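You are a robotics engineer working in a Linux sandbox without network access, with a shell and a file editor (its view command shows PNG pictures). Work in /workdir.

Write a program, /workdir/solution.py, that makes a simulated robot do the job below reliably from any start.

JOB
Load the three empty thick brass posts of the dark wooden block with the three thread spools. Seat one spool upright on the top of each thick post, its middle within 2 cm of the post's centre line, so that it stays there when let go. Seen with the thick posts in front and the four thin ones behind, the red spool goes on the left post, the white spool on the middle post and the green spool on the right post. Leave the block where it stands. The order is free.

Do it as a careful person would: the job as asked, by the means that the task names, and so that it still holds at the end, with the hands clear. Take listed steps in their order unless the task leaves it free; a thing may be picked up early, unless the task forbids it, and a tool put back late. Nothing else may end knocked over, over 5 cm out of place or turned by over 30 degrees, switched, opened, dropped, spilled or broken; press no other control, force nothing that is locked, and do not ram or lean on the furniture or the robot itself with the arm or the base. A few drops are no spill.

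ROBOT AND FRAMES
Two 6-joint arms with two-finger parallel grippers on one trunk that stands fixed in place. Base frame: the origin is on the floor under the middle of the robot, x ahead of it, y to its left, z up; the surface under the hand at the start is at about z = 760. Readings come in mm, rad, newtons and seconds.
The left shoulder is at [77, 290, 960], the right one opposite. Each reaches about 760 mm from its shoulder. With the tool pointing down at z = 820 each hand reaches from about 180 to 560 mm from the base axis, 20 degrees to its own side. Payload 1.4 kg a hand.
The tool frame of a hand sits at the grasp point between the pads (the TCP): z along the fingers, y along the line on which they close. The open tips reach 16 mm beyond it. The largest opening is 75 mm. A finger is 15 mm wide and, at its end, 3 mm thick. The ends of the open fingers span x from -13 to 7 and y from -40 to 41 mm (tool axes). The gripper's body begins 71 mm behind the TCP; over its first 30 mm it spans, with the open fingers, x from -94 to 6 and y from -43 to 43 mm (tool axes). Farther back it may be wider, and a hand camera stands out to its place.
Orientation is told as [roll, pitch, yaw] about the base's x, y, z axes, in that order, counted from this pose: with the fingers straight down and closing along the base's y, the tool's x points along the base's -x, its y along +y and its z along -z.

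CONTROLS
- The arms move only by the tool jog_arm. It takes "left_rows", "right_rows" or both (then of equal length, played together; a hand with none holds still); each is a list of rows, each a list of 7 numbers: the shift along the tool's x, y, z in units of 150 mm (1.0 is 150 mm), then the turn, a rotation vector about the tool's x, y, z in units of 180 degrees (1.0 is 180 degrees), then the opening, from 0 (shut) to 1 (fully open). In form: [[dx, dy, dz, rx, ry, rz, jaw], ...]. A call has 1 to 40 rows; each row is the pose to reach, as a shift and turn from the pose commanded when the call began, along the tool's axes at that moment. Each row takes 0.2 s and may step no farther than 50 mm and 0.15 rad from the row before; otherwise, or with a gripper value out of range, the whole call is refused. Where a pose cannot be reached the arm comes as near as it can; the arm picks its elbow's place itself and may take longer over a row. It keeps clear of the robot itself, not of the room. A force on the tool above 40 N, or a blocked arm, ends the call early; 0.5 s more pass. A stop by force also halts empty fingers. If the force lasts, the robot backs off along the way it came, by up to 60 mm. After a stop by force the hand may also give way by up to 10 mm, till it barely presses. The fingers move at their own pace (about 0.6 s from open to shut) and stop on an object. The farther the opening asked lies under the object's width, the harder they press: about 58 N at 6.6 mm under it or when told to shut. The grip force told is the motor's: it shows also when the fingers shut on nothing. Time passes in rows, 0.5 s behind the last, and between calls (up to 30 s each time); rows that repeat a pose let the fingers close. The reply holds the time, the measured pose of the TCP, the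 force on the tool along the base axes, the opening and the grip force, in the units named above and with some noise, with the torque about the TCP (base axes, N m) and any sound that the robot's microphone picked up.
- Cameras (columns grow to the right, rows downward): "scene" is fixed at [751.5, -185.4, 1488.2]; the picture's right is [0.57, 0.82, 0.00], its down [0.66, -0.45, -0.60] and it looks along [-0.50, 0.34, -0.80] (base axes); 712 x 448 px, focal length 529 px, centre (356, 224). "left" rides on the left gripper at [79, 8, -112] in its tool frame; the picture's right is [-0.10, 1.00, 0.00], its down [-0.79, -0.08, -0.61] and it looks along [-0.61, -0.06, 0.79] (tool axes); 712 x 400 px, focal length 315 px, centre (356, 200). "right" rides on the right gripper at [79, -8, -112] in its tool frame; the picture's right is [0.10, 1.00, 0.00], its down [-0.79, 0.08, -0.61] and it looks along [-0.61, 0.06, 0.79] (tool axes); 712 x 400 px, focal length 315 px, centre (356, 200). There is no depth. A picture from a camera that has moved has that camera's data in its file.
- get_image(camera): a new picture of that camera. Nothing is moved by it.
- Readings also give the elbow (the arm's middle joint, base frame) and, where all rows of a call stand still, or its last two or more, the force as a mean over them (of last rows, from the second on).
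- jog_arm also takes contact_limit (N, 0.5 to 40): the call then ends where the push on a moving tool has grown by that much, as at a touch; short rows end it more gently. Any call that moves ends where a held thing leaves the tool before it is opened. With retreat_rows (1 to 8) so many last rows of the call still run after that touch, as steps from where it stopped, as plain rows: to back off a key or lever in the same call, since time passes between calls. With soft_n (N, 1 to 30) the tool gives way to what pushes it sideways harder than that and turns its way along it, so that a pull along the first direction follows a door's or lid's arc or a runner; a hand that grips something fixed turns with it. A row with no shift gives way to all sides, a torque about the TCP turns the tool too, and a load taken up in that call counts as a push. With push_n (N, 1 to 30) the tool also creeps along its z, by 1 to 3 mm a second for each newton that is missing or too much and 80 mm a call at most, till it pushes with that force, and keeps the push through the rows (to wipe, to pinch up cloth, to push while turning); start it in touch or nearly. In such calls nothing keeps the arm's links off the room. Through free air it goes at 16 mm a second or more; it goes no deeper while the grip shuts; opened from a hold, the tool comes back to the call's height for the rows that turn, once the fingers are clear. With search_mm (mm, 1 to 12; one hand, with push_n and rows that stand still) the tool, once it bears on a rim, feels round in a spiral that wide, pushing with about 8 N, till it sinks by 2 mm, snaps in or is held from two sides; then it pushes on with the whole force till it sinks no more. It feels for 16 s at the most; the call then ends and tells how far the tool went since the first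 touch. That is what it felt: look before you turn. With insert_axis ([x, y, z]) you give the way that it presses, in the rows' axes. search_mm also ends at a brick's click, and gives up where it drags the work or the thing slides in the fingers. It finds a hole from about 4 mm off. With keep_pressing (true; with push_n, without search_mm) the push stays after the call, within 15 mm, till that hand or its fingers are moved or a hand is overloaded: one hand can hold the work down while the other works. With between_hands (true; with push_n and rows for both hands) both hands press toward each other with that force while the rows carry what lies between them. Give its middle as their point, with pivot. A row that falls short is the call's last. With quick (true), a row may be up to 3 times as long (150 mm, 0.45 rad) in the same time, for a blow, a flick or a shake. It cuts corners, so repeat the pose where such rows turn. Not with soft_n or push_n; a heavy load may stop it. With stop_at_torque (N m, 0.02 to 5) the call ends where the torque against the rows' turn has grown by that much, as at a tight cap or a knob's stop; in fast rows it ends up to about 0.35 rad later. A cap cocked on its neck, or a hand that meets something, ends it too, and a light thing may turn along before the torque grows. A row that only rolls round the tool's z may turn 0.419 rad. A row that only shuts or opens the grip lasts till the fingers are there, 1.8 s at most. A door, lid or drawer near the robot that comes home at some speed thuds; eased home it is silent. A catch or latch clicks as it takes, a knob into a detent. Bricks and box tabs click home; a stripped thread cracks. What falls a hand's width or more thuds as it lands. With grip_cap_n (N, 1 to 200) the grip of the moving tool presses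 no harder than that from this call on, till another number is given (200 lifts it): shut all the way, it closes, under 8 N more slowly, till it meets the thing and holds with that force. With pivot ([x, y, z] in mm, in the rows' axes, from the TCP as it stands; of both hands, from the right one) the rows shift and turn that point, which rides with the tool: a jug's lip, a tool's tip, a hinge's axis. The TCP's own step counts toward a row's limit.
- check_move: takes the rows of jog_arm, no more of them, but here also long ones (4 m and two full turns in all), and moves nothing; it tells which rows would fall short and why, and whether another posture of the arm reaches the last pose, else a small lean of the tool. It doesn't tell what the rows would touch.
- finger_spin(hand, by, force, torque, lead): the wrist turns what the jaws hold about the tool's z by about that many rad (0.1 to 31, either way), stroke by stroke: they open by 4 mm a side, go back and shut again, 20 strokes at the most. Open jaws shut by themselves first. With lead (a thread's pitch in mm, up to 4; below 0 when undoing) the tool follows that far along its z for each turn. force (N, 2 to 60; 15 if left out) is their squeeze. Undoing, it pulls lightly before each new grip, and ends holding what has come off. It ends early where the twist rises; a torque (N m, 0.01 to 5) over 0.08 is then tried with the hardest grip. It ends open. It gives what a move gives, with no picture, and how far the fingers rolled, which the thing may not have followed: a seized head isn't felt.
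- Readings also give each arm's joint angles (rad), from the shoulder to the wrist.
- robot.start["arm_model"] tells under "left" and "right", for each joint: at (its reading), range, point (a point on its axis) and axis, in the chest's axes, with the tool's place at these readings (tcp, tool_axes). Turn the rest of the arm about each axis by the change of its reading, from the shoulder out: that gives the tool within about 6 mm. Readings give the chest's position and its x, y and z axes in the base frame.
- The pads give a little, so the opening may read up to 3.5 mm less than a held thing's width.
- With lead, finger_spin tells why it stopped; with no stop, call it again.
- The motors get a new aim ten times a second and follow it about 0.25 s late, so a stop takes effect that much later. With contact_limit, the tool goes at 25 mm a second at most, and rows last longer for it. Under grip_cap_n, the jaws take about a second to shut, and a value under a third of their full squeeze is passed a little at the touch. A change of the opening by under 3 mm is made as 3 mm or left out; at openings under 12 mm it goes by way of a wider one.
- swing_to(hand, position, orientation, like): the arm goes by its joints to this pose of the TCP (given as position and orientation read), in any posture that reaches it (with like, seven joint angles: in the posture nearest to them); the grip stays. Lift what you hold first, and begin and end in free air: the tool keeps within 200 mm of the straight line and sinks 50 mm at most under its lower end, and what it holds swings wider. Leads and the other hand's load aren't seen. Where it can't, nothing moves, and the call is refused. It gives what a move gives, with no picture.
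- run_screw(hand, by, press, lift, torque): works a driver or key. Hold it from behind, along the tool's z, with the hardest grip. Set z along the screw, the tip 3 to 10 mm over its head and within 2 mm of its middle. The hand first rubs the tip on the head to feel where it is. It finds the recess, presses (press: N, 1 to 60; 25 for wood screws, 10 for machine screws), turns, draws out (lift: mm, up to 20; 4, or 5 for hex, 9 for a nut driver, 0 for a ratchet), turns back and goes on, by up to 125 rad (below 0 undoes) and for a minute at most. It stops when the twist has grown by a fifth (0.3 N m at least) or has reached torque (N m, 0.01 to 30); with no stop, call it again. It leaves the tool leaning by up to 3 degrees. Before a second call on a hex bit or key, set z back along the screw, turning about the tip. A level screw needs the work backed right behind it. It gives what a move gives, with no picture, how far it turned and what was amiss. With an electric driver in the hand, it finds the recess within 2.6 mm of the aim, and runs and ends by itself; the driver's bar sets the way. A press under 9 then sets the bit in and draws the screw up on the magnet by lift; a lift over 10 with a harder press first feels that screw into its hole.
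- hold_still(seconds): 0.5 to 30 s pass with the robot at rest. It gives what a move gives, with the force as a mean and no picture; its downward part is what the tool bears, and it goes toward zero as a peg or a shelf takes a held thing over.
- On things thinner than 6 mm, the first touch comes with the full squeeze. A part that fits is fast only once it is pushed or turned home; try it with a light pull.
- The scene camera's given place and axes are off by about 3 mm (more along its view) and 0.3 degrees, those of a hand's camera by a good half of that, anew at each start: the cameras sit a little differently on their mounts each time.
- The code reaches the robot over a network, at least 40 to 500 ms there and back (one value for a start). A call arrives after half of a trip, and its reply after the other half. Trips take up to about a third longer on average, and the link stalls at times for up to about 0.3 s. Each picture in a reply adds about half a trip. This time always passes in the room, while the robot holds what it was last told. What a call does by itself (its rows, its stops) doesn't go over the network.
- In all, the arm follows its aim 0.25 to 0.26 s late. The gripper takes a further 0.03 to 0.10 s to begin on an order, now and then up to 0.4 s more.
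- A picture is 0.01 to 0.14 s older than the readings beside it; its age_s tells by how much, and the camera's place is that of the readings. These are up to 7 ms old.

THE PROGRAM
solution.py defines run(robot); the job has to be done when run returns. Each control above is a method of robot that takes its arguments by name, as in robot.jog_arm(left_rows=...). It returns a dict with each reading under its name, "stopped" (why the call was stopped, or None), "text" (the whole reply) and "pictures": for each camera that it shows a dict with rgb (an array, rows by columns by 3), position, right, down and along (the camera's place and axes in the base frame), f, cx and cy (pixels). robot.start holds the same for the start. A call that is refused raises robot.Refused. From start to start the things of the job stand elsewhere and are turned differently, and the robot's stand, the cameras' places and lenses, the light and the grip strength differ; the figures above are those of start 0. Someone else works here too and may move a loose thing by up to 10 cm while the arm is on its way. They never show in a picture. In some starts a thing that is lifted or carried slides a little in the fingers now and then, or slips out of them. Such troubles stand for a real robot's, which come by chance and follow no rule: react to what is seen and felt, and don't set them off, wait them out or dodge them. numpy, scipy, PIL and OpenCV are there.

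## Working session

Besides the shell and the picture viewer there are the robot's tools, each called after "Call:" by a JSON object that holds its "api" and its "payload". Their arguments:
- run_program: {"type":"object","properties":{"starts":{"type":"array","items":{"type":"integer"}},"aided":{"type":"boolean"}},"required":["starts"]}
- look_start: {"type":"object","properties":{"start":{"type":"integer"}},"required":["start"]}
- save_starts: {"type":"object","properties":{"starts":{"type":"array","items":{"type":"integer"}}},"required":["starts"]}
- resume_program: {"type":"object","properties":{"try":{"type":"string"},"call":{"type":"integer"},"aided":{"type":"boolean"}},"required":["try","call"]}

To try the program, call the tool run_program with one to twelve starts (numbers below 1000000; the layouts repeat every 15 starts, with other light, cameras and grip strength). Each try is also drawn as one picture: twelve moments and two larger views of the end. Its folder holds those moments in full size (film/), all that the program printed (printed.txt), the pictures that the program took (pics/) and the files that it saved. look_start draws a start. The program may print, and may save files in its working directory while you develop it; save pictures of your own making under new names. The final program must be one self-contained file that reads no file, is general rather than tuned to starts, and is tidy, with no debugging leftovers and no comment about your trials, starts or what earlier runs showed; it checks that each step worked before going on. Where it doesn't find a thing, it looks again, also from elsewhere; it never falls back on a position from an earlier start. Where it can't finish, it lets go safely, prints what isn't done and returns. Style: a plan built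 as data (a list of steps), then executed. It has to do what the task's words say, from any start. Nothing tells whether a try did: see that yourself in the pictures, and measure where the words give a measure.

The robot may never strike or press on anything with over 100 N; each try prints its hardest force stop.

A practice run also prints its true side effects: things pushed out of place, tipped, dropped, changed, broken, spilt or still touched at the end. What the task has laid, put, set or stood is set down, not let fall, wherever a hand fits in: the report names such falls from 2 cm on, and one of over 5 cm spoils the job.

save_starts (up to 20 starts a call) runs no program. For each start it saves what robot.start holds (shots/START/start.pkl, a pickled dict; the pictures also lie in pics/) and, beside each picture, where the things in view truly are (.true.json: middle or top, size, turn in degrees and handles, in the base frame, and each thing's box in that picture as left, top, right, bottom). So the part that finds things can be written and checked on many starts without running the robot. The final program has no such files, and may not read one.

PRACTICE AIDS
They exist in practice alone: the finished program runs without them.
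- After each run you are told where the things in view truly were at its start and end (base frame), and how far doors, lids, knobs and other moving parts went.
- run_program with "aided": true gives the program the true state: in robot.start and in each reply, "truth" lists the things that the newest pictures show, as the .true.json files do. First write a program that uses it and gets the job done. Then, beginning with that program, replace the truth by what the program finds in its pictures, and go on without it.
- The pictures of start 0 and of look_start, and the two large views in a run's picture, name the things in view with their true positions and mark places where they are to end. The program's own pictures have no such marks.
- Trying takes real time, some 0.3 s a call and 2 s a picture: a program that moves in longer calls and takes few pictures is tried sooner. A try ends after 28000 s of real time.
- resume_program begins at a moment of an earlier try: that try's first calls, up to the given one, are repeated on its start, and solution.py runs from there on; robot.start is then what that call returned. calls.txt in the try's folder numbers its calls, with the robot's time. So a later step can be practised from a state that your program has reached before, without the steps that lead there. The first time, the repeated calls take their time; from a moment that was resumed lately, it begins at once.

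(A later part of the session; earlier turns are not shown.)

```bash
cd /workdir && cat dev/p1_vision.py
```

```text
"""Seat the three thread spools on the thick brass posts of the wooden block.

A spool is more than twice as wide as the post that it has to balance on, and the arms' readings
are off by more than that leaves room for. So the scene camera only tells roughly where things are.
Every grip and every set-down is then steered by the hand's own camera, by fitting the outlines of
the spool and of the block to its picture. Lengths are in mm, angles in rad, poses are 4x4 matrices.
"""
from collections import namedtuple

import cv2
import numpy as np
from scipy.spatial.transform import Rotation

TABLE_Z = 760.0
WORK_AREA = ((170.0, 720.0), (-420.0, 420.0))

# The block's frame: origin under its middle, x from the thick posts to the thin ones, y to the left.
BLOCK_HALF = np.array([25.5, 64.6, 0.0])
BLOCK_HEIGHT, BLOCK_FILLET = 13.3, 2.5
Tube = namedtuple("Tube", "x y radius bore top")
POST = {colour: Tube(-11.0, y, 6.2, 4.2, 36.1)
        for colour, y in (("red", 42.0), ("white", 0.0), ("green", -42.0))}
TUBES = list(POST.values()) + [Tube(14.0, y, 3.4, 1.4, 40.0) for y in (45.0, 15.0, -15.0, -45.0)]

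# A spool's frame: origin in the middle of its foot, z along its axis. Both ends look alike.
SPOOL_HEIGHT, SPOOL_RADIUS, THREAD_RADIUS, HOLE_RADIUS = 42.7, 14.0, 12.5, 3.1
FLANGE_FACE, FLANGE_BACK, THREAD_START = 0.7, 4.3, 7.0
MIDDLE = np.array([0.0, 0.0, SPOOL_HEIGHT / 2])

UP = np.array([0.0, 0.0, 1.0])
DEG = np.pi / 180


# ---------------------------------------------------------------- geometry

def unit(v):
    return v / np.maximum(np.linalg.norm(v, axis=-1, keepdims=True), 1e-9)


def turn(vector):
    return cv2.Rodrigues(np.array(vector, float))[0]


def turn_vector(axes):
    return Rotation.from_matrix(axes).as_rotvec()


def frame(position=(0, 0, 0), axes=np.eye(3)):
    pose = np.eye(4)
    pose[:3, :3], pose[:3, 3] = axes, position
    return pose


def inverse(pose):
    return frame(-pose[:3, :3].T @ pose[:3, 3], pose[:3, :3].T)


def apply(pose, points):
    return np.asarray(points, float) @ pose[:3, :3].T + pose[:3, 3]


def frame_along(position, z, x=(1.0, 0.0, 0.0)):
    """The frame with this z axis whose x axis is as near to the given one as it can be."""
    y = unit(np.cross(z, x))
    return frame(position, np.column_stack([np.cross(y, unit(z)), y, unit(z)]))


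def angle_between(a, b):
    return float(np.arccos(np.clip(unit(a) @ unit(b), -1, 1)))


def difference(pose, other, point=(0, 0, 0)):
    """The turn, and the shift of the given point, that lead from other to pose."""
    return np.r_[turn_vector(pose[:3, :3] @ other[:3, :3].T), apply(pose, point) - apply(other, point)]


def displaced(pose, change, point=(0, 0, 0)):
    """The pose after a turn about the given point and a shift: the reverse of difference."""
    about, axes = apply(pose, point), turn(change[:3])
    return frame(about + change[3:] - axes @ about, axes) @ pose


# ---------------------------------------------------------------- outlines of the things
# An outline is an array with a row for each sample: its place, the edge's direction, the outward
# direction and the cue, which tells how red, green and blue change outwards (zero: in any way).

ANY_CHANGE = (0.0, 0.0, 0.0)
BRIGHTER = (0.9, 0.9, 0.0)
REDDER = (1.2, 0.0, 0.0)
WHITER = (0.0, 0.3, 0.7)
LESS_WHITE = (0.0, -0.3, -0.7)


def rim(centre, radius, cue, count):
    a = (np.arange(count) + 0.5) * 2 * np.pi / count
    cos, sin, zero = np.cos(a), np.sin(a), np.zeros(count)
    out = np.column_stack([cos, sin, zero])
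    return np.column_stack([centre + radius * out, -sin, cos, zero, out, np.tile(cue, (count, 1))])


def flanks(eye, start, end, radius, cue, count, faces=()):
    """A cylinder's silhouette; with faces, only where it rounds the corner between them."""
    start, end = np.array(start, float), np.array(end, float)
    along = unit(end - start)
    sight = eye - start - along * ((eye - start) @ along)
    sine = min(radius / max(np.linalg.norm(sight), 1e-6), 0.9)
    across = np.cross(along, unit(sight)) * np.sqrt(1 - sine ** 2)
    line = start + (np.arange(count)[:, None] + 0.5) / count * (end - start)
    rows = [np.hstack([line + radius * out, np.tile(np.r_[along, out, cue], (count, 1))])
            for out in (unit(sight) * sine + across, unit(sight) * sine - across)
            if all(out @ face > 0 for face in faces)]
    return np.vstack(rows + [np.zeros((0, 12))])


class Block:
    pivot = np.array([0.0, 0.0, 25.0])
    solids = [(t.x, t.y, t.radius, BLOCK_HEIGHT, t.top) for t in TUBES]

    @staticmethod
    def edges(eye):
        rows = []
        for t in TUBES:
            top, count = (t.x, t.y, t.top), round(3.2 * t.radius)
            rows += [rim(top, t.bore, BRIGHTER, count), rim(top, t.radius, ANY_CHANGE, count),
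                     flanks(eye, (t.x, t.y, BLOCK_HEIGHT + 3), top - UP, t.radius, ANY_CHANGE, 7)]
        half = BLOCK_HALF - BLOCK_FILLET
        for out in np.array([(1, 0, 0), (-1, 0, 0), (0, 1, 0), (0, -1, 0)], float):
            along = np.cross(UP, out) * (half - 2)
            for z, face in ((BLOCK_HEIGHT - BLOCK_FILLET, UP), (BLOCK_FILLET, -UP)):
                middle = out * half + z * UP
                rows.append(flanks(eye, middle - along, middle + along, BLOCK_FILLET, REDDER,
                                   round(np.linalg.norm(along) / 2.5), (out, face)))
        return np.vstack(rows)


class Spool:
    pivot = MIDDLE
    solids = [(0, 0, SPOOL_RADIUS, FLANGE_FACE, FLANGE_BACK),
              (0, 0, THREAD_RADIUS, FLANGE_BACK, SPOOL_HEIGHT - FLANGE_BACK),
              (0, 0, SPOOL_RADIUS, SPOOL_HEIGHT - FLANGE_BACK, SPOOL_HEIGHT - FLANGE_FACE)]

    def __init__(self, colour):
        self.colour = colour

    def edges(self, eye):
        def half_rim(z, radius, cue, near):
            ring = rim((0, 0, z), radius, cue, 48)
            facing = np.sum(unit((eye - ring[:, :3]) * (1, 1, 0)) * ring[:, 6:9], 1)
            return ring[facing > 0.1] if near else ring[facing < -0.1]

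        white = self.colour == "white"
        low, high = FLANGE_FACE, SPOOL_HEIGHT - FLANGE_FACE
        rows = [flanks(eye, UP * (THREAD_START + 2), UP * (SPOOL_HEIGHT - THREAD_START - 2),
                       THREAD_RADIUS, LESS_WHITE if white else ANY_CHANGE, 14),
                half_rim(low, SPOOL_RADIUS, LESS_WHITE, eye[2] > low),
                half_rim(high, SPOOL_RADIUS, LESS_WHITE, eye[2] < high)]
        for end, inward in ((0.0, 1), (SPOOL_HEIGHT, -1)):
            depth = (eye[2] - end) * inward
            if depth < -15:
                rows.append(rim((0, 0, end), HOLE_RADIUS, WHITER, 12))
            if not white and depth < -5:
                rows.append(half_rim(end + inward * FLANGE_BACK, SPOOL_RADIUS, LESS_WHITE, True))
            if not white and depth > 25:
                rows.append(half_rim(end + inward * THREAD_START, THREAD_RADIUS, WHITER, True))
        return np.vstack(rows)


BLOCK = Block()
SPOOL = {colour: Spool(colour) for colour in POST}


def hidden(eye, points, solids, slack):
    """Which points lie behind one of the upright cylinders, shrunk by slack."""
    ray = points - eye
    rise = np.where(np.abs(ray[:, 2]) < 1e-6, 1e-6, ray[:, 2])
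    result = np.zeros(len(points), bool)
    for x, y, radius, bottom, top in solids:
        a, b = (bottom + slack - eye[2]) / rise, (top - slack - eye[2]) / rise
        first, last = np.maximum(np.minimum(a, b), 0), np.minimum(np.maximum(a, b), 1)
        axis = np.array([x, y]) - eye[:2]
        nearest = np.clip(ray[:, :2] @ axis / (np.sum(ray[:, :2] ** 2, 1) + 1e-9), first, last)
        miss = np.linalg.norm(ray[:, :2] * nearest[:, None] - axis, axis=1)
        result |= (first < last) & (miss < radius - slack)
    return result


# ---------------------------------------------------------------- fitting outlines to pictures

Match = namedtuple("Match", "pose quality")


def spread(tilt, spin, across, height):
    """How far a pose may be from its guess: turns (degrees) and shifts, along the base's axes."""
    return np.array([tilt * DEG, tilt * DEG, spin * DEG, across, across, height])


class View:
    """A picture with its camera. `error` is how far from their true poses things may appear in it."""

    def __init__(self, picture, error):
        left, _, right = np.linalg.svd(np.array([picture[k] for k in ("right", "down", "along")], float))
        self.axes = left @ right
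        self.eye = np.array(picture["position"], float)
        self.focal = picture["f"]
        self.centre = np.array([picture["cx"], picture["cy"]]) - 0.5
        self.rgb = cv2.GaussianBlur(np.asarray(picture["rgb"], np.float32), (0, 0), 0.6)
        self.soft = cv2.GaussianBlur(self.rgb, (0, 0), 1.0)
        self.size = np.array(self.rgb.shape[1::-1])
        self.blind = np.zeros(self.rgb.shape[:2], np.uint8)
        self.error = error

    def project(self, points):
        seen = (points - self.eye) @ self.axes.T
        return seen[..., :2] / np.maximum(seen[..., 2:], 1.0) * self.focal + self.centre

    def mask(self, points):
        """Ignore the part of the picture that the convex body with these corners covers."""
        corners = np.clip(self.project(points), -5000, 5000).astype(np.int32)
        cv2.fillConvexPoly(self.blind, cv2.convexHull(corners), 1)

    def shows(self, pixels):
        inside = np.all((pixels >= 3) & (pixels < self.size - 4), axis=-1)
        index = np.clip(np.rint(pixels), 0, self.size - 1).astype(int)
        return inside & (self.blind[index[..., 1], index[..., 0]] == 0)

    def sample(self, pixels, soft=False):
        return cv2.remap(self.soft if soft else self.rgb, pixels.astype(np.float32), None,
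                         cv2.INTER_LINEAR, borderMode=cv2.BORDER_REPLICATE)

    def unhidden(self, points, others):
        keep = self.shows(self.project(points))
        for shape, pose in others:
            back = inverse(pose)
            keep &= ~hidden(apply(back, self.eye), apply(back, points), shape.solids, -1.0)
        return keep

    def outline(self, shape, pose, others):
        """The visible samples of a shape's outline: places, pixels, outward normals and cues."""
        eye = apply(inverse(pose), self.eye)
        edges = shape.edges(eye)
        edges = edges[~hidden(eye, edges[:, :3], shape.solids, 0.3)]
        edges = edges[self.unhidden(apply(pose, edges[:, :3]), others)]
        points = apply(pose, edges[:, :3])
        pixels = self.project(points)
        along, out = (self.project(points + 0.1 * edges[:, k:k + 3] @ pose[:3, :3].T) - pixels for k in (3, 6))
        normals = unit(along)[:, ::-1] * (1, -1)
        normals *= np.sign(np.sum(normals * out, 1))[:, None]
        return points, pixels, normals, edges[:, 9:]

    def nearest_edges(self, pixels, normals, cues, reach):
        """For each sample, how far along its normal the best edge lies, and how distinct that is."""
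        steps = np.arange(-reach - 1.5, reach + 1.6, 0.5)
        profile = self.sample(pixels[:, None] + steps[:, None] * normals[:, None])
        strength = edge_strength(profile[:, 4:] - profile[:, :-4], cues)
        before, here, after, steps = strength[:, :-2], strength[:, 1:-1], strength[:, 2:], steps[3:-3]
        merit = ((here >= before) & (here > after)) * np.tanh(here / 50) * np.exp(-0.75 * (steps / reach) ** 2)
        best = np.arange(len(pixels)), np.argmax(merit, 1)
        a, b, c = before[best], here[best], after[best]
        shift = steps[best[1]] + 0.25 * np.clip((c - a) / np.maximum(2 * b - a - c, 1e-6), -1, 1)
        return shift, (merit[best] > 0) * np.tanh(np.maximum(b - 4, 0) / 25)

    def fit(self, shape, start, guess, freedom, others=(), reaches=(5, 4, 3, 2, 2, 2)):
        """Pull the outline onto the picture's edges. The quality is the share of it that meets one."""
        pose, stiffness = start, freedom ** -2.0
        for reach in reaches:
            points, pixels, normals, cues = self.outline(shape, pose, others)
            if len(points) < 30:
                return Match(pose, 0.0)
            shift, weight = self.nearest_edges(pixels, normals, cues, reach)
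            slope = np.column_stack([10 * np.sum(normals * (self.project(points + 0.1 * axis) - pixels), 1)
                                     for axis in np.eye(3)])
            slope = np.hstack([np.cross(points - apply(pose, shape.pivot), slope), slope])
            pull, change = stiffness * difference(pose, guess, shape.pivot), np.zeros(6)
            for scale in (reach / 2, reach / 3, reach / 4):
                weighted = slope.T * weight / (1 + ((shift - slope @ change) / scale) ** 2) ** 2
                change = np.linalg.solve(weighted @ slope + np.diag(stiffness), weighted @ shift - pull)
            pose = displaced(pose, change, shape.pivot)
        return Match(pose, float(np.mean(weight / (1 + ((shift - slope @ change) / 0.8) ** 2))))

    def slide(self, shape, pose, distance, others=(), count=2):
        """The best places for the outline when it is slid across the picture by up to distance."""
        points, pixels, normals, cues = (a[::2] for a in self.outline(shape, pose, others))
        if len(points) < 15:
            return []
        scale = (points.mean(0) - self.eye) @ self.axes[2] / self.focal
        steps = np.arange(-round(distance / scale / 1.5), round(distance / scale / 1.5) + 1) * 1.5
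        grid = np.stack(np.meshgrid(steps, steps), -1).reshape(-1, 2)
        at, out = pixels[:, None] + grid, 1.5 * normals[:, None]
        strength = edge_strength(self.sample(at + out, True) - self.sample(at - out, True), cues)
        score = np.tanh(strength / 40).mean(0).reshape(len(steps), -1).astype(np.float32)
        peaks = np.flatnonzero(score == cv2.dilate(score, np.ones((5, 5))))
        return [Match(frame(grid[k] @ self.axes[:2] * scale) @ pose, score.flat[k])
                for k in peaks[np.argsort(-score.flat[peaks])][:count]]

    def locate(self, shape, guess, freedom, distance, others=(), starts=None, fits=3):
        """The best match near the guess, searched for from the starts (or at three depths)."""
        if starts is None:
            sight = unit(apply(guess, shape.pivot) - self.eye)
            starts = [frame(sight * distance * k) @ guess for k in (0, -0.6, 0.6)]
        rough = [m for start in starts for m in self.slide(shape, start, distance, others)]
        rough = sorted(rough, key=lambda m: -m.quality)[:fits]
        return best_of(self.fit(shape, m.pose, guess, freedom, others) for m in rough)

    def from_above(self, height):
        """The level plane at this height over the work area, on a 2 mm grid: places, colours, validity."""
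        x, y = np.meshgrid(*(np.arange(*limits, 2.0) for limits in WORK_AREA), indexing="ij")
        places = np.dstack([x, y, np.full_like(x, TABLE_Z + height)])
        pixels = self.project(places)
        return places, self.sample(pixels), self.shows(pixels)


def edge_strength(step, cues):
    signed = np.einsum("nkc,nc->nk", step, cues.astype(np.float32))
    return np.where(cues.any(1)[:, None], signed, 0.7 * np.sqrt(np.einsum("nkc,nkc->nk", step, step)))


def best_of(matches):
    return max(matches, key=lambda m: m.quality, default=Match(None, 0.0))


# ---------------------------------------------------------------- finding things on the table

SCENE_ERROR = spread(0.5, 0.5, 5, 2)
HAND_ERROR = spread(3, 3, 8, 7)


def strongest(score, count, apart):
    """The indices of the highest peaks of a map that lie at least `apart` cells from each other."""
    score = score.astype(np.float32)
    peaks = np.argwhere((score == cv2.dilate(score, np.ones((2 * apart + 1,) * 2))) & (score > 0))
    return sorted(map(tuple, peaks), key=lambda cell: -score[cell])[:count]


def contrast(image, inner, outer):
    """A map's mean over the inner cells minus its mean over the outer ones, about every cell."""
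    kernel = (inner / inner.sum() - outer / outer.sum()).astype(np.float32)
    return cv2.filter2D(image.astype(np.float32), -1, kernel, borderType=cv2.BORDER_REPLICATE)


def woodiness(rgb):
    """1 for the table's bare orange wood, 0 for what is grey, dark or of another colour."""
    red, green, blue = np.moveaxis(rgb, -1, 0)
    return np.clip((red - blue - 50) / 60, 0, 1) * np.clip((green - blue + 2) / 12, 0, 1)


def find_block(view, others=()):
    """Search the whole table for a dull oblong, then tell by its posts whether it is the block."""
    places, rgb, valid = view.from_above(BLOCK_HEIGHT)
    dull = (1 - woodiness(rgb)) * np.clip((200 - rgb.min(-1)) / 60, 0, 1) * valid
    cells = np.stack(np.meshgrid(*[np.arange(-44, 45) * 2.0] * 2, [0.0], indexing="ij"), -1)[:, :, 0]
    yaws = np.arange(0, 180, 7.5) * DEG
    scores = []
    for yaw in yaws:
        beyond = (np.abs(cells @ turn(UP * yaw)) - BLOCK_HALF)[..., :2].max(-1)
        scores.append(contrast(dull, beyond < 0, (beyond > 5) & (beyond < 18)))
    yaw_at, matches = yaws[np.argmax(scores, 0)], []
    for cell in strongest(np.max(scores, 0), 4, 12):
        for about in (0, np.pi):
            guess = frame(places[cell] * (1, 1, 0) + UP * TABLE_Z, turn(UP * (yaw_at[cell] + about)))
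            starts = [guess @ frame(axes=turn(UP * k * DEG)) for k in (-8, -4, 0, 4, 8)]
            freedom = np.maximum(view.error, spread(0, 10, 15, 0))
            matches.append(view.locate(BLOCK, guess, freedom, 16, others, starts, 2))
    return best_of(matches)


def spool_colour(view, pose, others=()):
    """The colour of the thread of a spool at this pose, or None if that doesn't look like a spool."""
    eye = apply(inverse(pose), view.eye)

    def colours(heights, radius):
        rings = np.vstack([rim(UP * z, radius, ANY_CHANGE, 32) for z in heights])
        facing = np.sum(unit((eye - rings[:, :3]) * (1, 1, 0)) * rings[:, 6:9], 1) > 0.6
        points = rings[(facing | (radius < THREAD_RADIUS)) & ~hidden(eye, rings[:, :3], Spool.solids, 0.1), :3]
        points = apply(pose, points)
        points = points[view.unhidden(points, others)]
        return view.sample(view.project(points)[None])[0] if len(points) > 5 else None

    thread = colours(np.linspace(THREAD_START + 3, SPOOL_HEIGHT - THREAD_START - 5, 6), THREAD_RADIUS)
    flange = colours((0.0, SPOOL_HEIGHT), 8.5)
    if flange is None:
        flange = colours((2.5, SPOOL_HEIGHT - 2.5), SPOOL_RADIUS)
    if thread is None or flange is None:
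        return None
    white = np.median(flange, 0)
    if white.min() < 0.55 * white.max() or white.max() < 100:
        return None
    red, green, blue = (thread / white).T
    votes = {"red": (red > 2 * green) & (red > 0.3) & (blue > 0.55 * green),
             "green": (green > 1.1 * red) & (green > 1.15 * blue),
             "white": (np.minimum(green, blue) > 0.62 * red) & (blue > 0.4) & (red > 0.85 * green)}
    return next((colour for colour, vote in votes.items() if vote.mean() > 0.7), None)


def standing_at(place):
    return frame((place[0], place[1], TABLE_Z))


def lying_at(place, heading):
    axis = np.array([np.cos(heading), np.sin(heading), 0.0])
    middle = np.array([place[0], place[1], TABLE_Z + SPOOL_RADIUS])
    return frame_along(middle - axis * MIDDLE[2], axis, UP)


def find_spools(view, colours, others=()):
    """Search the whole table for the spools of these colours, standing or lying."""
    radius = np.hypot(*np.meshgrid(*[np.arange(-20, 21) * 2.0] * 2))
    found = {}

    def consider(starts, freedom):
        for colour in colours:
            for rough in sorted((m for s in starts for m in view.slide(SPOOL[colour], s, 12, others, 1)),
                                key=lambda m: -m.quality)[:2]:
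                if rough.quality < 0.3 or spool_colour(view, rough.pose, others) != colour:
                    continue
                guess = frame((TABLE_Z + starts[0][2, 3] - TABLE_Z - rough.pose[2, 3]) * unit(
                    rough.pose[:3, 3] - view.eye) / unit(rough.pose[:3, 3] - view.eye)[2]) @ rough.pose
                match = view.fit(SPOOL[colour], guess, guess, freedom, others, (3, 2, 2, 2))
                if match.quality > SPOOL_FOUND and spool_colour(view, match.pose, others) == colour:
                    found[colour] = best_of([match, found.get(colour, match)])

    places, rgb, valid = view.from_above(SPOOL_HEIGHT)
    whiteness = rgb.min(-1) * valid
    for cell in strongest(contrast(whiteness, (radius > 5) & (radius < 13), (radius > 17) & (radius < 24)), 10, 7):
        consider([standing_at(places[cell])], np.maximum(view.error, spread(0, 0, 10, 0)))
    if any(colour not in found or found[colour].quality < SPOOL_SURE for colour in colours):
        places, rgb, valid = view.from_above(SPOOL_RADIUS)
        for cell in strongest(contrast((1 - woodiness(rgb)) * valid, radius < 18, (radius > 28) & (radius < 38)), 14, 8):
            consider([lying_at(places[cell], k * 15 * DEG) for k in range(12)], np.maximum(view.error, spread(0, 15, 10, 0)))
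    return found

SPOOL_FOUND, SPOOL_SURE = 0.5, 0.7
```

```bash
cd /workdir && cat dev/p2_arm.py
```

```text
# ---------------------------------------------------------------- the arms

TOOL_DOWN = np.diag([-1.0, 1.0, -1.0])
WIDEST = 75.0
SLACK = np.array([4.5, 13.0, 8.0, 5.0, 6.0, 6.0]) * 1e-3   # how far each joint trails its aim
REVERSAL_COST = np.array([1.5, 2.0, 1.0, 0.6, 0.6, 0.2]) ** 2  # scatter (mm^2) from turning it back

# A finger in the tool's frame, with y counted outwards from its pad.
FINGER = np.array([(x, y, z) for z, back, front, thick in
                   ((16, -8, 5, 3), (8, -12, 7, 4), (0, -14, 8, 5), (-10, -21, 9, 8),
                    (-20, -28, 10, 11), (-38, -45, 11, 20), (-62, -60, 12, 27))
                   for x in (back, (back + front) / 2, front) for y in (0, thick)], float)
HOUSING = np.array([(x, y, -62) for x in (-94, -45) for y in (-65, 0, 65)] +
                   [(85 + x, y, -120 + z) for x in (-22, 22) for y in (-28, 0, 28) for z in (-22, 22)], float)


class Setback(Exception):
    """A step didn't work out. The hands are cleared, and the plan is made anew."""


def hand_axes(heading, tilt):
    """Fingers that close level and lean forwards from straight down, towards the heading."""
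    return turn(UP * heading) @ turn((0, -tilt, 0)) @ TOOL_DOWN


def fingers(opening):
    return [(FINGER + (0, opening / 2, 0)) * (1, side, 1) for side in (1, -1)]


def between(start, end, pace):
    """Poses along the straight way from start to end, at most pace mm and 0.1 rad apart."""
    change = difference(end, start)
    count = int(max(1, np.ceil(np.linalg.norm(change[3:]) / pace), np.ceil(np.linalg.norm(change[:3]) / 0.1)))
    return [displaced(start, change * k / count) for k in range(1, count + 1)]


class Arm:
    def __init__(self, robot, side):
        self.robot, self.side, self.sign = robot, side, 1 if side == "left" else -1
        model = robot.start["arm_model"][side]
        chest = frame(robot.start["chest position"], np.array(robot.start["chest axes"]).T)
        live = [i for i, axis in enumerate(model["axis"]) if any(axis)]
        self.points = apply(chest, np.array(model["point"])[live])
        self.axes = unit(np.array(model["axis"])[live] @ chest[:3, :3].T)
        self.rest = np.array(model["at"])[live]
        self.limits = np.array(model["range"])[live]
        self.tool = chest @ frame_along(model["tcp"], np.array(model["tool_axes"][2]), model["tool_axes"][0])
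        self.read(robot.start)
        self.aim = self.pose            # the pose last commanded
        self.opening = self.width       # the opening last commanded
        self.error = np.zeros(6)        # how things near the hand appear turned and shifted to its camera

    def read(self, reply):
        axes = Rotation.from_euler("xyz", reply[self.side + "_orientation"]).as_matrix() @ TOOL_DOWN
        self.pose = frame(reply[self.side + "_position"], axes)
        self.width = reply[self.side + "_grip_width"]

    def bearing(self, place):
        """The heading from the arm's base to a place."""
        x, y = (place - self.points[0])[:2]
        return np.arctan2(y, x)

    def forward(self, joints, point=(0, 0, 0)):
        """The tool's pose at these joint angles, and how each joint turns it and shifts the point."""
        chain, axes, points = np.eye(4), [], []
        for on_axis, axis, angle in zip(self.points, self.axes, joints - self.rest):
            axes.append(chain[:3, :3] @ axis)
            points.append(apply(chain, on_axis))
            rotation = turn(axis * angle)
            chain = chain @ frame(on_axis - rotation @ on_axis, rotation)
        pose = chain @ self.tool
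        return pose, np.hstack([axes, np.cross(axes, apply(pose, point) - points)]).T

    def solve(self, pose):
        """The joint angles for a pose, elbow up, or None if it is out of reach."""
        joints = np.array([-self.sign * self.bearing(pose[:3, 3]), 0.6, 1.6, 0.5, 1.57, 0.0])
        weights = np.array([200, 200, 200, 1, 1, 1.0])
        for _ in range(25):
            now, slope = self.forward(joints)
            miss, slope = difference(pose, now) * weights, slope * weights[:, None]
            if np.linalg.norm(miss) < 0.02:
                return joints
            step = np.linalg.solve(slope.T @ slope + 20 * np.eye(6), slope.T @ miss)
            joints = np.clip(joints + step / max(1, np.abs(step).max() / 0.6), *self.limits.T)
        return None

    def room(self, pose):
        """How far the joints stay from their limits, and the elbow from straight; below 0: too near."""
        joints = self.solve(pose)
        if joints is None:
            return -1.0
        return min(np.min(joints - self.limits[:, 0]) - 0.08, np.min(self.limits[:, 1] - joints) - 0.08,
                   joints[2] - 0.4)

    def lead(self):
        """The joint angles, and how far each joint's aim lies beyond its angle."""
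        joints, aimed = self.solve(self.pose), self.solve(self.aim)
        if joints is None or aimed is None:
            return joints, None
        return joints, aimed - joints

    def play(self, poses):
        """Command the poses one after the other. Any stop ends the move with a Setback."""
        for first in range(0, len(poses), 40):
            steps = [inverse(self.aim) @ pose for pose in poses[first:first + 40]]
            rows = [np.r_[s[:3, 3] / 150, turn_vector(s[:3, :3]) / np.pi, min(self.opening / WIDEST, 1)].tolist()
                    for s in steps]
            reply = self.robot.jog_arm(**{self.side + "_rows": rows})
            self.read(reply)
            self.aim = self.aim @ steps[-1]
            behind = difference(self.aim, self.pose)
            if reply["stopped"] or np.linalg.norm(behind[3:]) > 25 or np.linalg.norm(behind[:3]) > 4 * DEG:
                self.aim = self.pose
                raise Setback(f"the {self.side} arm stopped: {reply['stopped'] or 'it fell short'}")
        joints, lead = self.lead()
        if lead is not None and np.any(np.abs(lead) > 1.5 * SLACK):
            self.aim = self.forward(joints + np.clip(lead, -1.5 * SLACK, 1.5 * SLACK))[0]

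    def move(self, *waypoints, pace=30.0):
        """Go through the waypoints, aiming past the last by as much as the joints will trail."""
        path = [self.aim, *waypoints]
        before, after = self.solve(path[-2]), self.solve(path[-1])
        if before is not None and after is not None:
            path[-1] = self.forward(after + 0.7 * np.clip(after - before, -SLACK, SLACK))[0]
        self.play([pose for a, b in zip(path, path[1:]) for pose in between(a, b, pace)])

    def creep(self, target, point=(0, 0, 0), within=0.7, tries=4):
        """Close in on a nearby pose by the readings, with the joints that do so most surely."""
        weights = np.array([50, 50, 50, 1, 1, 1.0])
        for _ in range(tries):
            miss = difference(target, self.pose, point)
            if np.linalg.norm(miss[3:]) < within and np.linalg.norm(miss[:3]) < 1.3 * DEG:
                return
            joints, lead = self.lead()
            if lead is None:
                raise Setback(f"the {self.side} arm is at the end of its reach")
            miss, slope = miss * weights, self.forward(joints, point)[1] * weights[:, None]
            options = []
            for pattern in range(1, 64):
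                used = (pattern >> np.arange(6)) & 1
                step = np.linalg.lstsq(slope * used, miss, rcond=None)[0] * used
                scatter = np.where(step * lead > 0, 0.02, 0.3 * REVERSAL_COST) @ used
                options.append((np.sum((slope @ step - miss) ** 2) + scatter, step))
            step = min(options, key=lambda option: option[0])[1]
            push = np.sign(step) * np.maximum(np.sign(step) * lead, 0.75 * SLACK)
            aim = self.forward(joints + np.where(step == 0, lead, step + push))[0]
            self.play(between(self.aim, aim, 6.0))

    def grip(self, opening):
        self.opening = opening
        self.play([self.aim] * 5)

    def look(self, past_fingers=True):
        view = View(self.robot.get_image(camera=self.side)["pictures"][self.side], HAND_ERROR)
        if past_fingers:
            for finger in fingers(self.width):
                view.mask(apply(self.pose, finger))
            view.blind = cv2.dilate(view.blind, np.ones((7, 7), np.uint8))
        return view

    def apparent(self, pose):
        """Where a thing near the hand is expected to appear to its camera."""
        return displaced(pose, self.error)
```

```bash
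cd /workdir && cat dev/p3_job.py && cat dev/dbg.py && cat dev/build.sh
```

```text
# ---------------------------------------------------------------- the job

TILT = 35 * DEG             # gives the reach, and lets the hand's camera see under the spool
GRIP_HEIGHT = 27.0          # of the grasp point above the spool's foot
HOLD = frame(UP * GRIP_HEIGHT, hand_axes(0, TILT))      # the tool in the frame of the spool it holds
TRAVEL_Z = TABLE_Z + 150
HOVER_GAP, HOVER_BACK = 30.0, 20.0
RELEASE_OPENING = 48.0
TRUNK_FRONT, TRUNK_TOP = 185.0, 880.0
BLOCK_FOUND = 0.38
SPOOL_HULL = np.vstack([rim(UP * z, SPOOL_RADIUS, ANY_CHANGE, 12)[:, :3] for z in (0, 21, SPOOL_HEIGHT)])

Step = namedtuple("Step", "action colour")
Grip = namedtuple("Grip", "arm heading opening")


def facing(pose, heading):
    """The pose turned about its own z axis so that its x axis points towards the heading."""
    return frame_along(pose[:3, 3], pose[:3, 2], (np.cos(heading), np.sin(heading), 0))


def raised(pose, z):
    return frame(UP * max(0.0, z - pose[2, 3])) @ pose


def on_post(block, colour, gap=0.0):
    post = POST[colour]
    return block @ frame((post.x, post.y, post.top + gap))


def wrapped(angle):
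    return (angle + np.pi) % (2 * np.pi) - np.pi


class Job:
    def __init__(self, robot):
        self.robot = robot
        self.arms = [Arm(robot, "left"), Arm(robot, "right")]
        self.block = None       # the block's pose
        self.spools = {}        # the poses of the spools that are not in a hand
        self.seated = set()
        self.holder = None      # the arm that holds a spool ...
        self.held = None        # ... and that spool's pose in the tool's frame

    # ---- what is in the way

    def things(self, but=None):
        found = [(SPOOL[colour], pose) for colour, pose in self.spools.items() if colour != but]
        return found + ([(BLOCK, self.block)] if self.block is not None else [])

    def clearance(self, tool, opening, but=None):
        """The least distance of the hand, and of what it holds, from the other things and the trunk."""
        hull = fingers(opening) + [HOUSING] + ([apply(self.held, SPOOL_HULL)] if self.holder else [])
        points = apply(tool, np.vstack(hull))
        least = np.min(np.hypot(np.maximum(points[:, 0] - TRUNK_FRONT, 0), np.maximum(points[:, 2] - TRUNK_TOP, 0)))
        for shape, pose in self.things(but):
            local = apply(inverse(pose), points)
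            for x, y, radius, bottom, top in shape.solids:
                beside = np.hypot(local[:, 0] - x, local[:, 1] - y) - radius
                beyond = np.maximum(bottom - local[:, 2], local[:, 2] - top)
                least = min(least, np.min(np.hypot(np.maximum(beside, 0), np.maximum(beyond, 0))))
            if shape is BLOCK:
                outside = np.maximum(np.abs(local) - BLOCK_HALF - UP * BLOCK_HEIGHT, 0)
                least = min(least, np.min(np.linalg.norm(outside, axis=1)))
        return least

    def travel(self, arm, goal, level=TRAVEL_Z):
        """Rise, cross over and come down, as low as the things on the way allow."""
        opening = arm.width
        for lift in (0, 20, 40, 70):
            start, end = (raised(pose, max(level + lift, min(goal[2, 3], arm.aim[2, 3])))
                          for pose in (arm.aim, goal))
            way = between(start, end, 15)
            if all(self.clearance(pose, opening) > 14 for pose in way[1:]):
                break
        if arm.solve(goal) is None or any(arm.solve(pose) is None for pose in way[::2]):
            raise Setback(f"the {arm.side} arm can't get there")
        stops = [arm.aim, start, end, goal]
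        arm.move(*([b for a, b in zip(stops, stops[1:]) if np.abs(b - a).max() > 1e-6] or [goal]))

    def park(self, arm):
        rest = frame((260, 290 * arm.sign, 980), hand_axes(-25 * DEG * arm.sign, 20 * DEG))
        if np.linalg.norm(arm.pose[:3, 3] - rest[:3, 3]) > 25:
            self.travel(arm, rest)

    # ---- looking

    def scene(self):
        return View(self.robot.get_image(camera="scene")["pictures"]["scene"], SCENE_ERROR)

    def survey(self, _=None):
        for arm in self.arms:
            self.park(arm)
        view = self.scene()
        seated = [(SPOOL[c], self.spools[c]) for c in self.seated]
        match = Match(None, 0)
        if self.block is not None:
            match = view.locate(BLOCK, self.block, view.error, 8, seated)
        if match.quality < BLOCK_FOUND:
            match = find_block(view)
        if match.quality < BLOCK_FOUND:
            raise Setback("the block is not to be seen")
        self.block = match.pose
        self.spools, self.seated = {}, set()
        for colour in POST:
            match = view.locate(SPOOL[colour], on_post(self.block, colour), spread(2, 2, 3, 1), 5)
            if match.quality > SPOOL_FOUND and spool_colour(view, match.pose) == colour:
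                self.spools[colour] = match.pose
                self.seated.add(colour)
        loose = [colour for colour in POST if colour not in self.seated]
        self.spools.update({c: m.pose for c, m in find_spools(view, loose, self.things()).items()})

    # ---- picking up

    def seat_headings(self, arm, colour):
        """The headings with which this arm can seat the spool, each with its cost."""
        target, options = on_post(self.block, colour), []
        neighbours = [self.spools[c][:3, 3] - target[:3, 3] for c in self.seated]
        for heading in np.arange(-120, 121, 5) * DEG:
            spool = facing(target, heading)
            if any(n @ spool[:3, 0] < 0 and abs(n @ spool[:3, 1]) < 35 for n in neighbours):
                continue
            clear = min([self.clearance(spool @ HOLD, w, colour) + k for w, k in ((28, 0), (RELEASE_OPENING, 0))])
            clear = min([clear + 5] + [self.neighbour_gap(spool @ HOLD, c) for c in self.seated])
            aside = abs(wrapped(heading - arm.bearing(target[:3, 3])))
            if clear > 4 and aside < 100 * DEG:
                room = min(arm.room(spool @ frame(UP * gap) @ HOLD) for gap in (0, HOVER_GAP + 10))
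                if room > 0:
                    options.append((max(11 - clear, 0) + 2 * aside + 6 * max(0.6 - room, 0), heading))
        return sorted(options)

    def neighbour_gap(self, tool, colour):
        points = apply(inverse(self.spools[colour]) @ tool, np.vstack(fingers(28) + fingers(RELEASE_OPENING)))
        return np.min(np.hypot(np.maximum(np.hypot(points[:, 0], points[:, 1]) - SPOOL_RADIUS, 0),
                               np.maximum(points[:, 2] - SPOOL_HEIGHT, 0)))

    def choose_grip(self, colour):
        spool, options = self.spools[colour], []
        neighbours = [pose[:3, 3] - spool[:3, 3] for c, pose in self.spools.items() if c != colour]
        for arm in self.arms:
            seats = self.seat_headings(arm, colour)
            if not seats:
                continue
            for heading in arm.bearing(spool[:3, 3]) + np.arange(-100, 101, 10) * DEG:
                at = facing(spool, heading)
                room = min(arm.room(at @ frame(UP * up) @ HOLD) for up in (0, 70))
                blocked = any(-120 < n @ at[:3, 0] < 0 and abs(n @ at[:3, 1]) < 30 for n in neighbours)
                for opening in (64.0, 50.0):
                    clear = self.clearance(at @ HOLD, opening, colour)
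                    if room > 0 and clear > 3:
                        cost = (seats[0][0] + max(18 - clear, 0) + 2 * abs(wrapped(heading - seats[0][1])) +
                                6 * max(0.6 - room, 0) + 8 * blocked + 3 * (opening < 60))
                        options.append((cost, Grip(arm, heading, opening)))
        if not options:
            raise Setback(f"no hand gets at the {colour} spool")
        return min(options, key=lambda option: option[0])[1]

    def pick(self, colour):
        if colour not in self.spools:
            raise Setback(f"the {colour} spool is not to be seen")
        arm, heading, opening = self.choose_grip(colour)
        true = facing(self.spools[colour], heading)
        spool = arm.apparent(true)
        arm.opening = opening
        self.travel(arm, spool @ frame((-25, 0, 60)) @ HOLD)
        freedom, distance = HAND_ERROR, 20
        for up in (24, 0, 0, 0, 0):
            view = arm.look()
            match = view.locate(SPOOL[colour], spool, freedom, distance)
            if match.quality < SPOOL_FOUND or spool_colour(view, match.pose) != colour:
                raise Setback(f"the {colour} spool is no longer where it was")
            spool, freedom, distance = facing(match.pose, heading), spread(1.5, 1.5, 3, 3), 8
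            arm.error = difference(spool, true)
            miss = apply(inverse(spool) @ arm.pose, (0, 0, 0)) - HOLD[:3, 3]
            self.note("pick", match=match, miss=miss, view=view)
            if np.all(np.abs(miss) < (2.5, 1.5, 2.5)):
                break
            arm.creep(spool @ frame(UP * up) @ HOLD, within=1.0 + up / 12)
        else:
            raise Setback(f"the hand doesn't settle at the {colour} spool")
        arm.grip(0.0)
        if not 20 < arm.width < 32:
            raise Setback(f"the fingers missed the {colour} spool")
        self.holder, self.held = arm, inverse(arm.pose) @ spool
        del self.spools[colour]
        self.check_hold(colour)
        arm.move(frame(UP * 30) @ arm.pose, pace=12)
        self.check_hold(colour)

    def check_hold(self, colour):
        """Measure how the spool lies in the fingers. Returns the picture."""
        arm = self.holder
        if arm.width < 20:
            raise Setback(f"the {colour} spool slipped out")
        view = arm.look(past_fingers=False)
        guess = arm.pose @ self.held
        match = view.locate(SPOOL[colour], guess, spread(4, 4, 3, 4), 8)
        self.note("hold", match=match, view=view)
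        if match.quality < SPOOL_FOUND:
            raise Setback(f"the {colour} spool is not to be seen in the hand")
        self.held = inverse(arm.pose) @ frame_along(match.pose[:3, 3], match.pose[:3, 2], guess[:3, 0])
        for finger in fingers(arm.width):
            view.mask(apply(arm.pose, finger))
        view.blind = cv2.dilate(view.blind, np.ones((7, 7), np.uint8))
        return view

    # ---- seating

    def seat(self, colour):
        arm = self.holder
        headings = self.seat_headings(arm, colour)
        if not headings:
            raise Setback(f"the {arm.side} hand doesn't get to the {colour} spool's post")
        heading = headings[0][1]

        def tool_at(gap, back=0.0):
            return facing(on_post(block, colour, gap), heading) @ frame((-back, 0, 0)) @ inverse(self.held)

        block = displaced(self.block, arm.error, apply(inverse(self.block), on_post(self.block, colour)[:3, 3]))
        hover = tool_at(HOVER_GAP, HOVER_BACK)
        self.travel(arm, hover, hover[2, 3])
        freedom, distance, gap = HAND_ERROR, 20, None
        for _ in range(14):
            view = self.check_hold(colour)
            others = [(SPOOL[colour], arm.pose @ self.held)] + [(SPOOL[c], on_post(block, c)) for c in self.seated]
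            match = view.locate(BLOCK, block, freedom, distance, others, fits=3 if gap else 5)
            if match.quality < BLOCK_FOUND:
                raise Setback("the block is no longer where it was")
            block, freedom, distance = match.pose, spread(0.5, 0.5, 2, 1.5), 5
            spool = inverse(on_post(block, colour)) @ arm.pose @ self.held
            off, lean, height = np.hypot(*spool[:2, 3]), angle_between(spool[:3, 2], UP), spool[2, 3]
            self.note("seat", match=match, spool=spool, gap=gap, view=view, others=others)
            if gap is not None and gap < 0 and off < 2.0 and height < 1.0 and lean < 3 * DEG:
                break
            if gap is None or off > 5:
                gap = 12.0
            elif gap > 5 or off > (1.3 if gap > 0 else 2.0) or lean > 2.5 * DEG:
                gap = 3.5
            else:
                gap = -1.5
            arm.creep(tool_at(gap), self.held[:3, 3], within=1.5 if gap > 5 else 0.7, tries=2 if gap < 0 else 4)
        else:
            raise Setback(f"the {colour} spool doesn't settle over its post")
        self.holder = None
        arm.grip(RELEASE_OPENING)
        self.note("released")
        arm.move(arm.pose @ frame((0, 0, -50)), pace=10)
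        view = arm.look()
        match = view.locate(SPOOL[colour], on_post(block, colour), spread(2, 2, 3, 3), 8)
        self.note("after", match=match, view=view, spool=inverse(on_post(block, colour)) @ match.pose)
        if match.quality < SPOOL_FOUND:
            raise Setback(f"the {colour} spool didn't stay on its post")
        self.spools[colour] = on_post(self.block, colour)
        self.seated.add(colour)

    def note(self, *a, **k):
        pass


def run(robot):
    job = Job(robot)
    plan = [Step(action, colour) for colour in ("white", "red", "green")
            for action in (Job.survey, Job.pick, Job.seat)] + [Step(Job.survey, None)]
    try:
        for step in plan:
            step.action(job, step.colour)
    except Setback as setback:
        print("SETBACK", setback)
    print("seated", job.seated)


import pickle, time as _time
np.set_printoptions(precision=1, suppress=True, linewidth=200)
_LOG = []
_run = run
class _Spy:
    def __init__(s, r): s._r = r; s.start = r.start; s.Refused = r.Refused; s.truth = None; s.n = 0; s.t = 0; s.pic = None; s.npic = 0
    def jog_arm(s, **k):
        rep = s._r.jog_arm(**k); s.n += 1; s.t = rep['time']
        if rep['stopped']: print('   STOP', s.n, rep['stopped'])
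        return rep
    def get_image(s, **k):
        rep = s._r.get_image(**k); s.n += 1; s.truth = rep.get('truth'); s.pic = rep['pictures'][k['camera']]; s.npic += 1
        return rep
    def __getattr__(s, k): s.n += 1; return getattr(s._r, k)
def _note(self, tag, **k):
    r = self.robot; o = f'{r.n:3d} t{r.t:5.1f} {tag}'
    if 'match' in k: o += f" q{k['match'].quality:.2f}"
    if 'miss' in k: o += f" miss {k['miss']}"
    if tag == 'hold' and k['match'].pose is not None:
        h = HOLD @ inverse(self.holder.pose) @ k['match'].pose
        o += f" {self.holder.side} w{self.holder.width} mid {apply(h, MIDDLE) - MIDDLE} lean {np.degrees(h[:2, 2])}"
    if 'spool' in k: o += f" gap {k.get('gap')} foot {k['spool'][:3, 3]} lean {np.degrees(k['spool'][:2, 2])}"
    if 'text' in k: o += ' ' + k['text']
    if r.truth and tag in ('seat', 'after'):
        b = [t for t in r.truth if 'stand' in t['name']]
        if b:
            B = frame(np.array(b[0]['centre']) - [0, 0, 20], turn(UP * (b[0]['yaw'] + 90) * DEG))
            for t in r.truth:
                if t['name'] == 'thread spool' and t['centre'][2] > 800:
                    p = apply(inverse(B), t['centre']); y = min((42, 0, -42), key=lambda y: abs(y - p[1]))
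                    o += f" TRUE{p - [-11, y, 57.4]}t{t['tilt']}"
    print(o)
    _LOG.append(dict(tag=tag, n=r.n, pic={a: b for a, b in r.pic.items() if a != 'rgb'} if r.pic else None, truth=r.truth, blind=np.packbits(k['view'].blind) if 'view' in k else None,
                     pose=k['match'].pose if 'match' in k else None, q=k['match'].quality if 'match' in k else None,
                     others=[(getattr(s, 'colour', 'block'), p) for s, p in k.get('others', [])],
                     arms={a.side: (a.pose, a.width) for a in self.arms}, spool=k.get('spool')))
Job.note = _note
def run(robot):
    t = _time.process_time()
    try: _run(_Spy(robot))
    finally:
        pickle.dump(_LOG, open('log.pkl', 'wb')); print('cpu', round(_time.process_time() - t, 1))
cd /workdir; cat dev/p1_vision.py dev/p2_arm.py dev/p3_job.py > dev/whole.py; cat dev/whole.py dev/dbg.py > solution.py; python3 -c "import solution"
```

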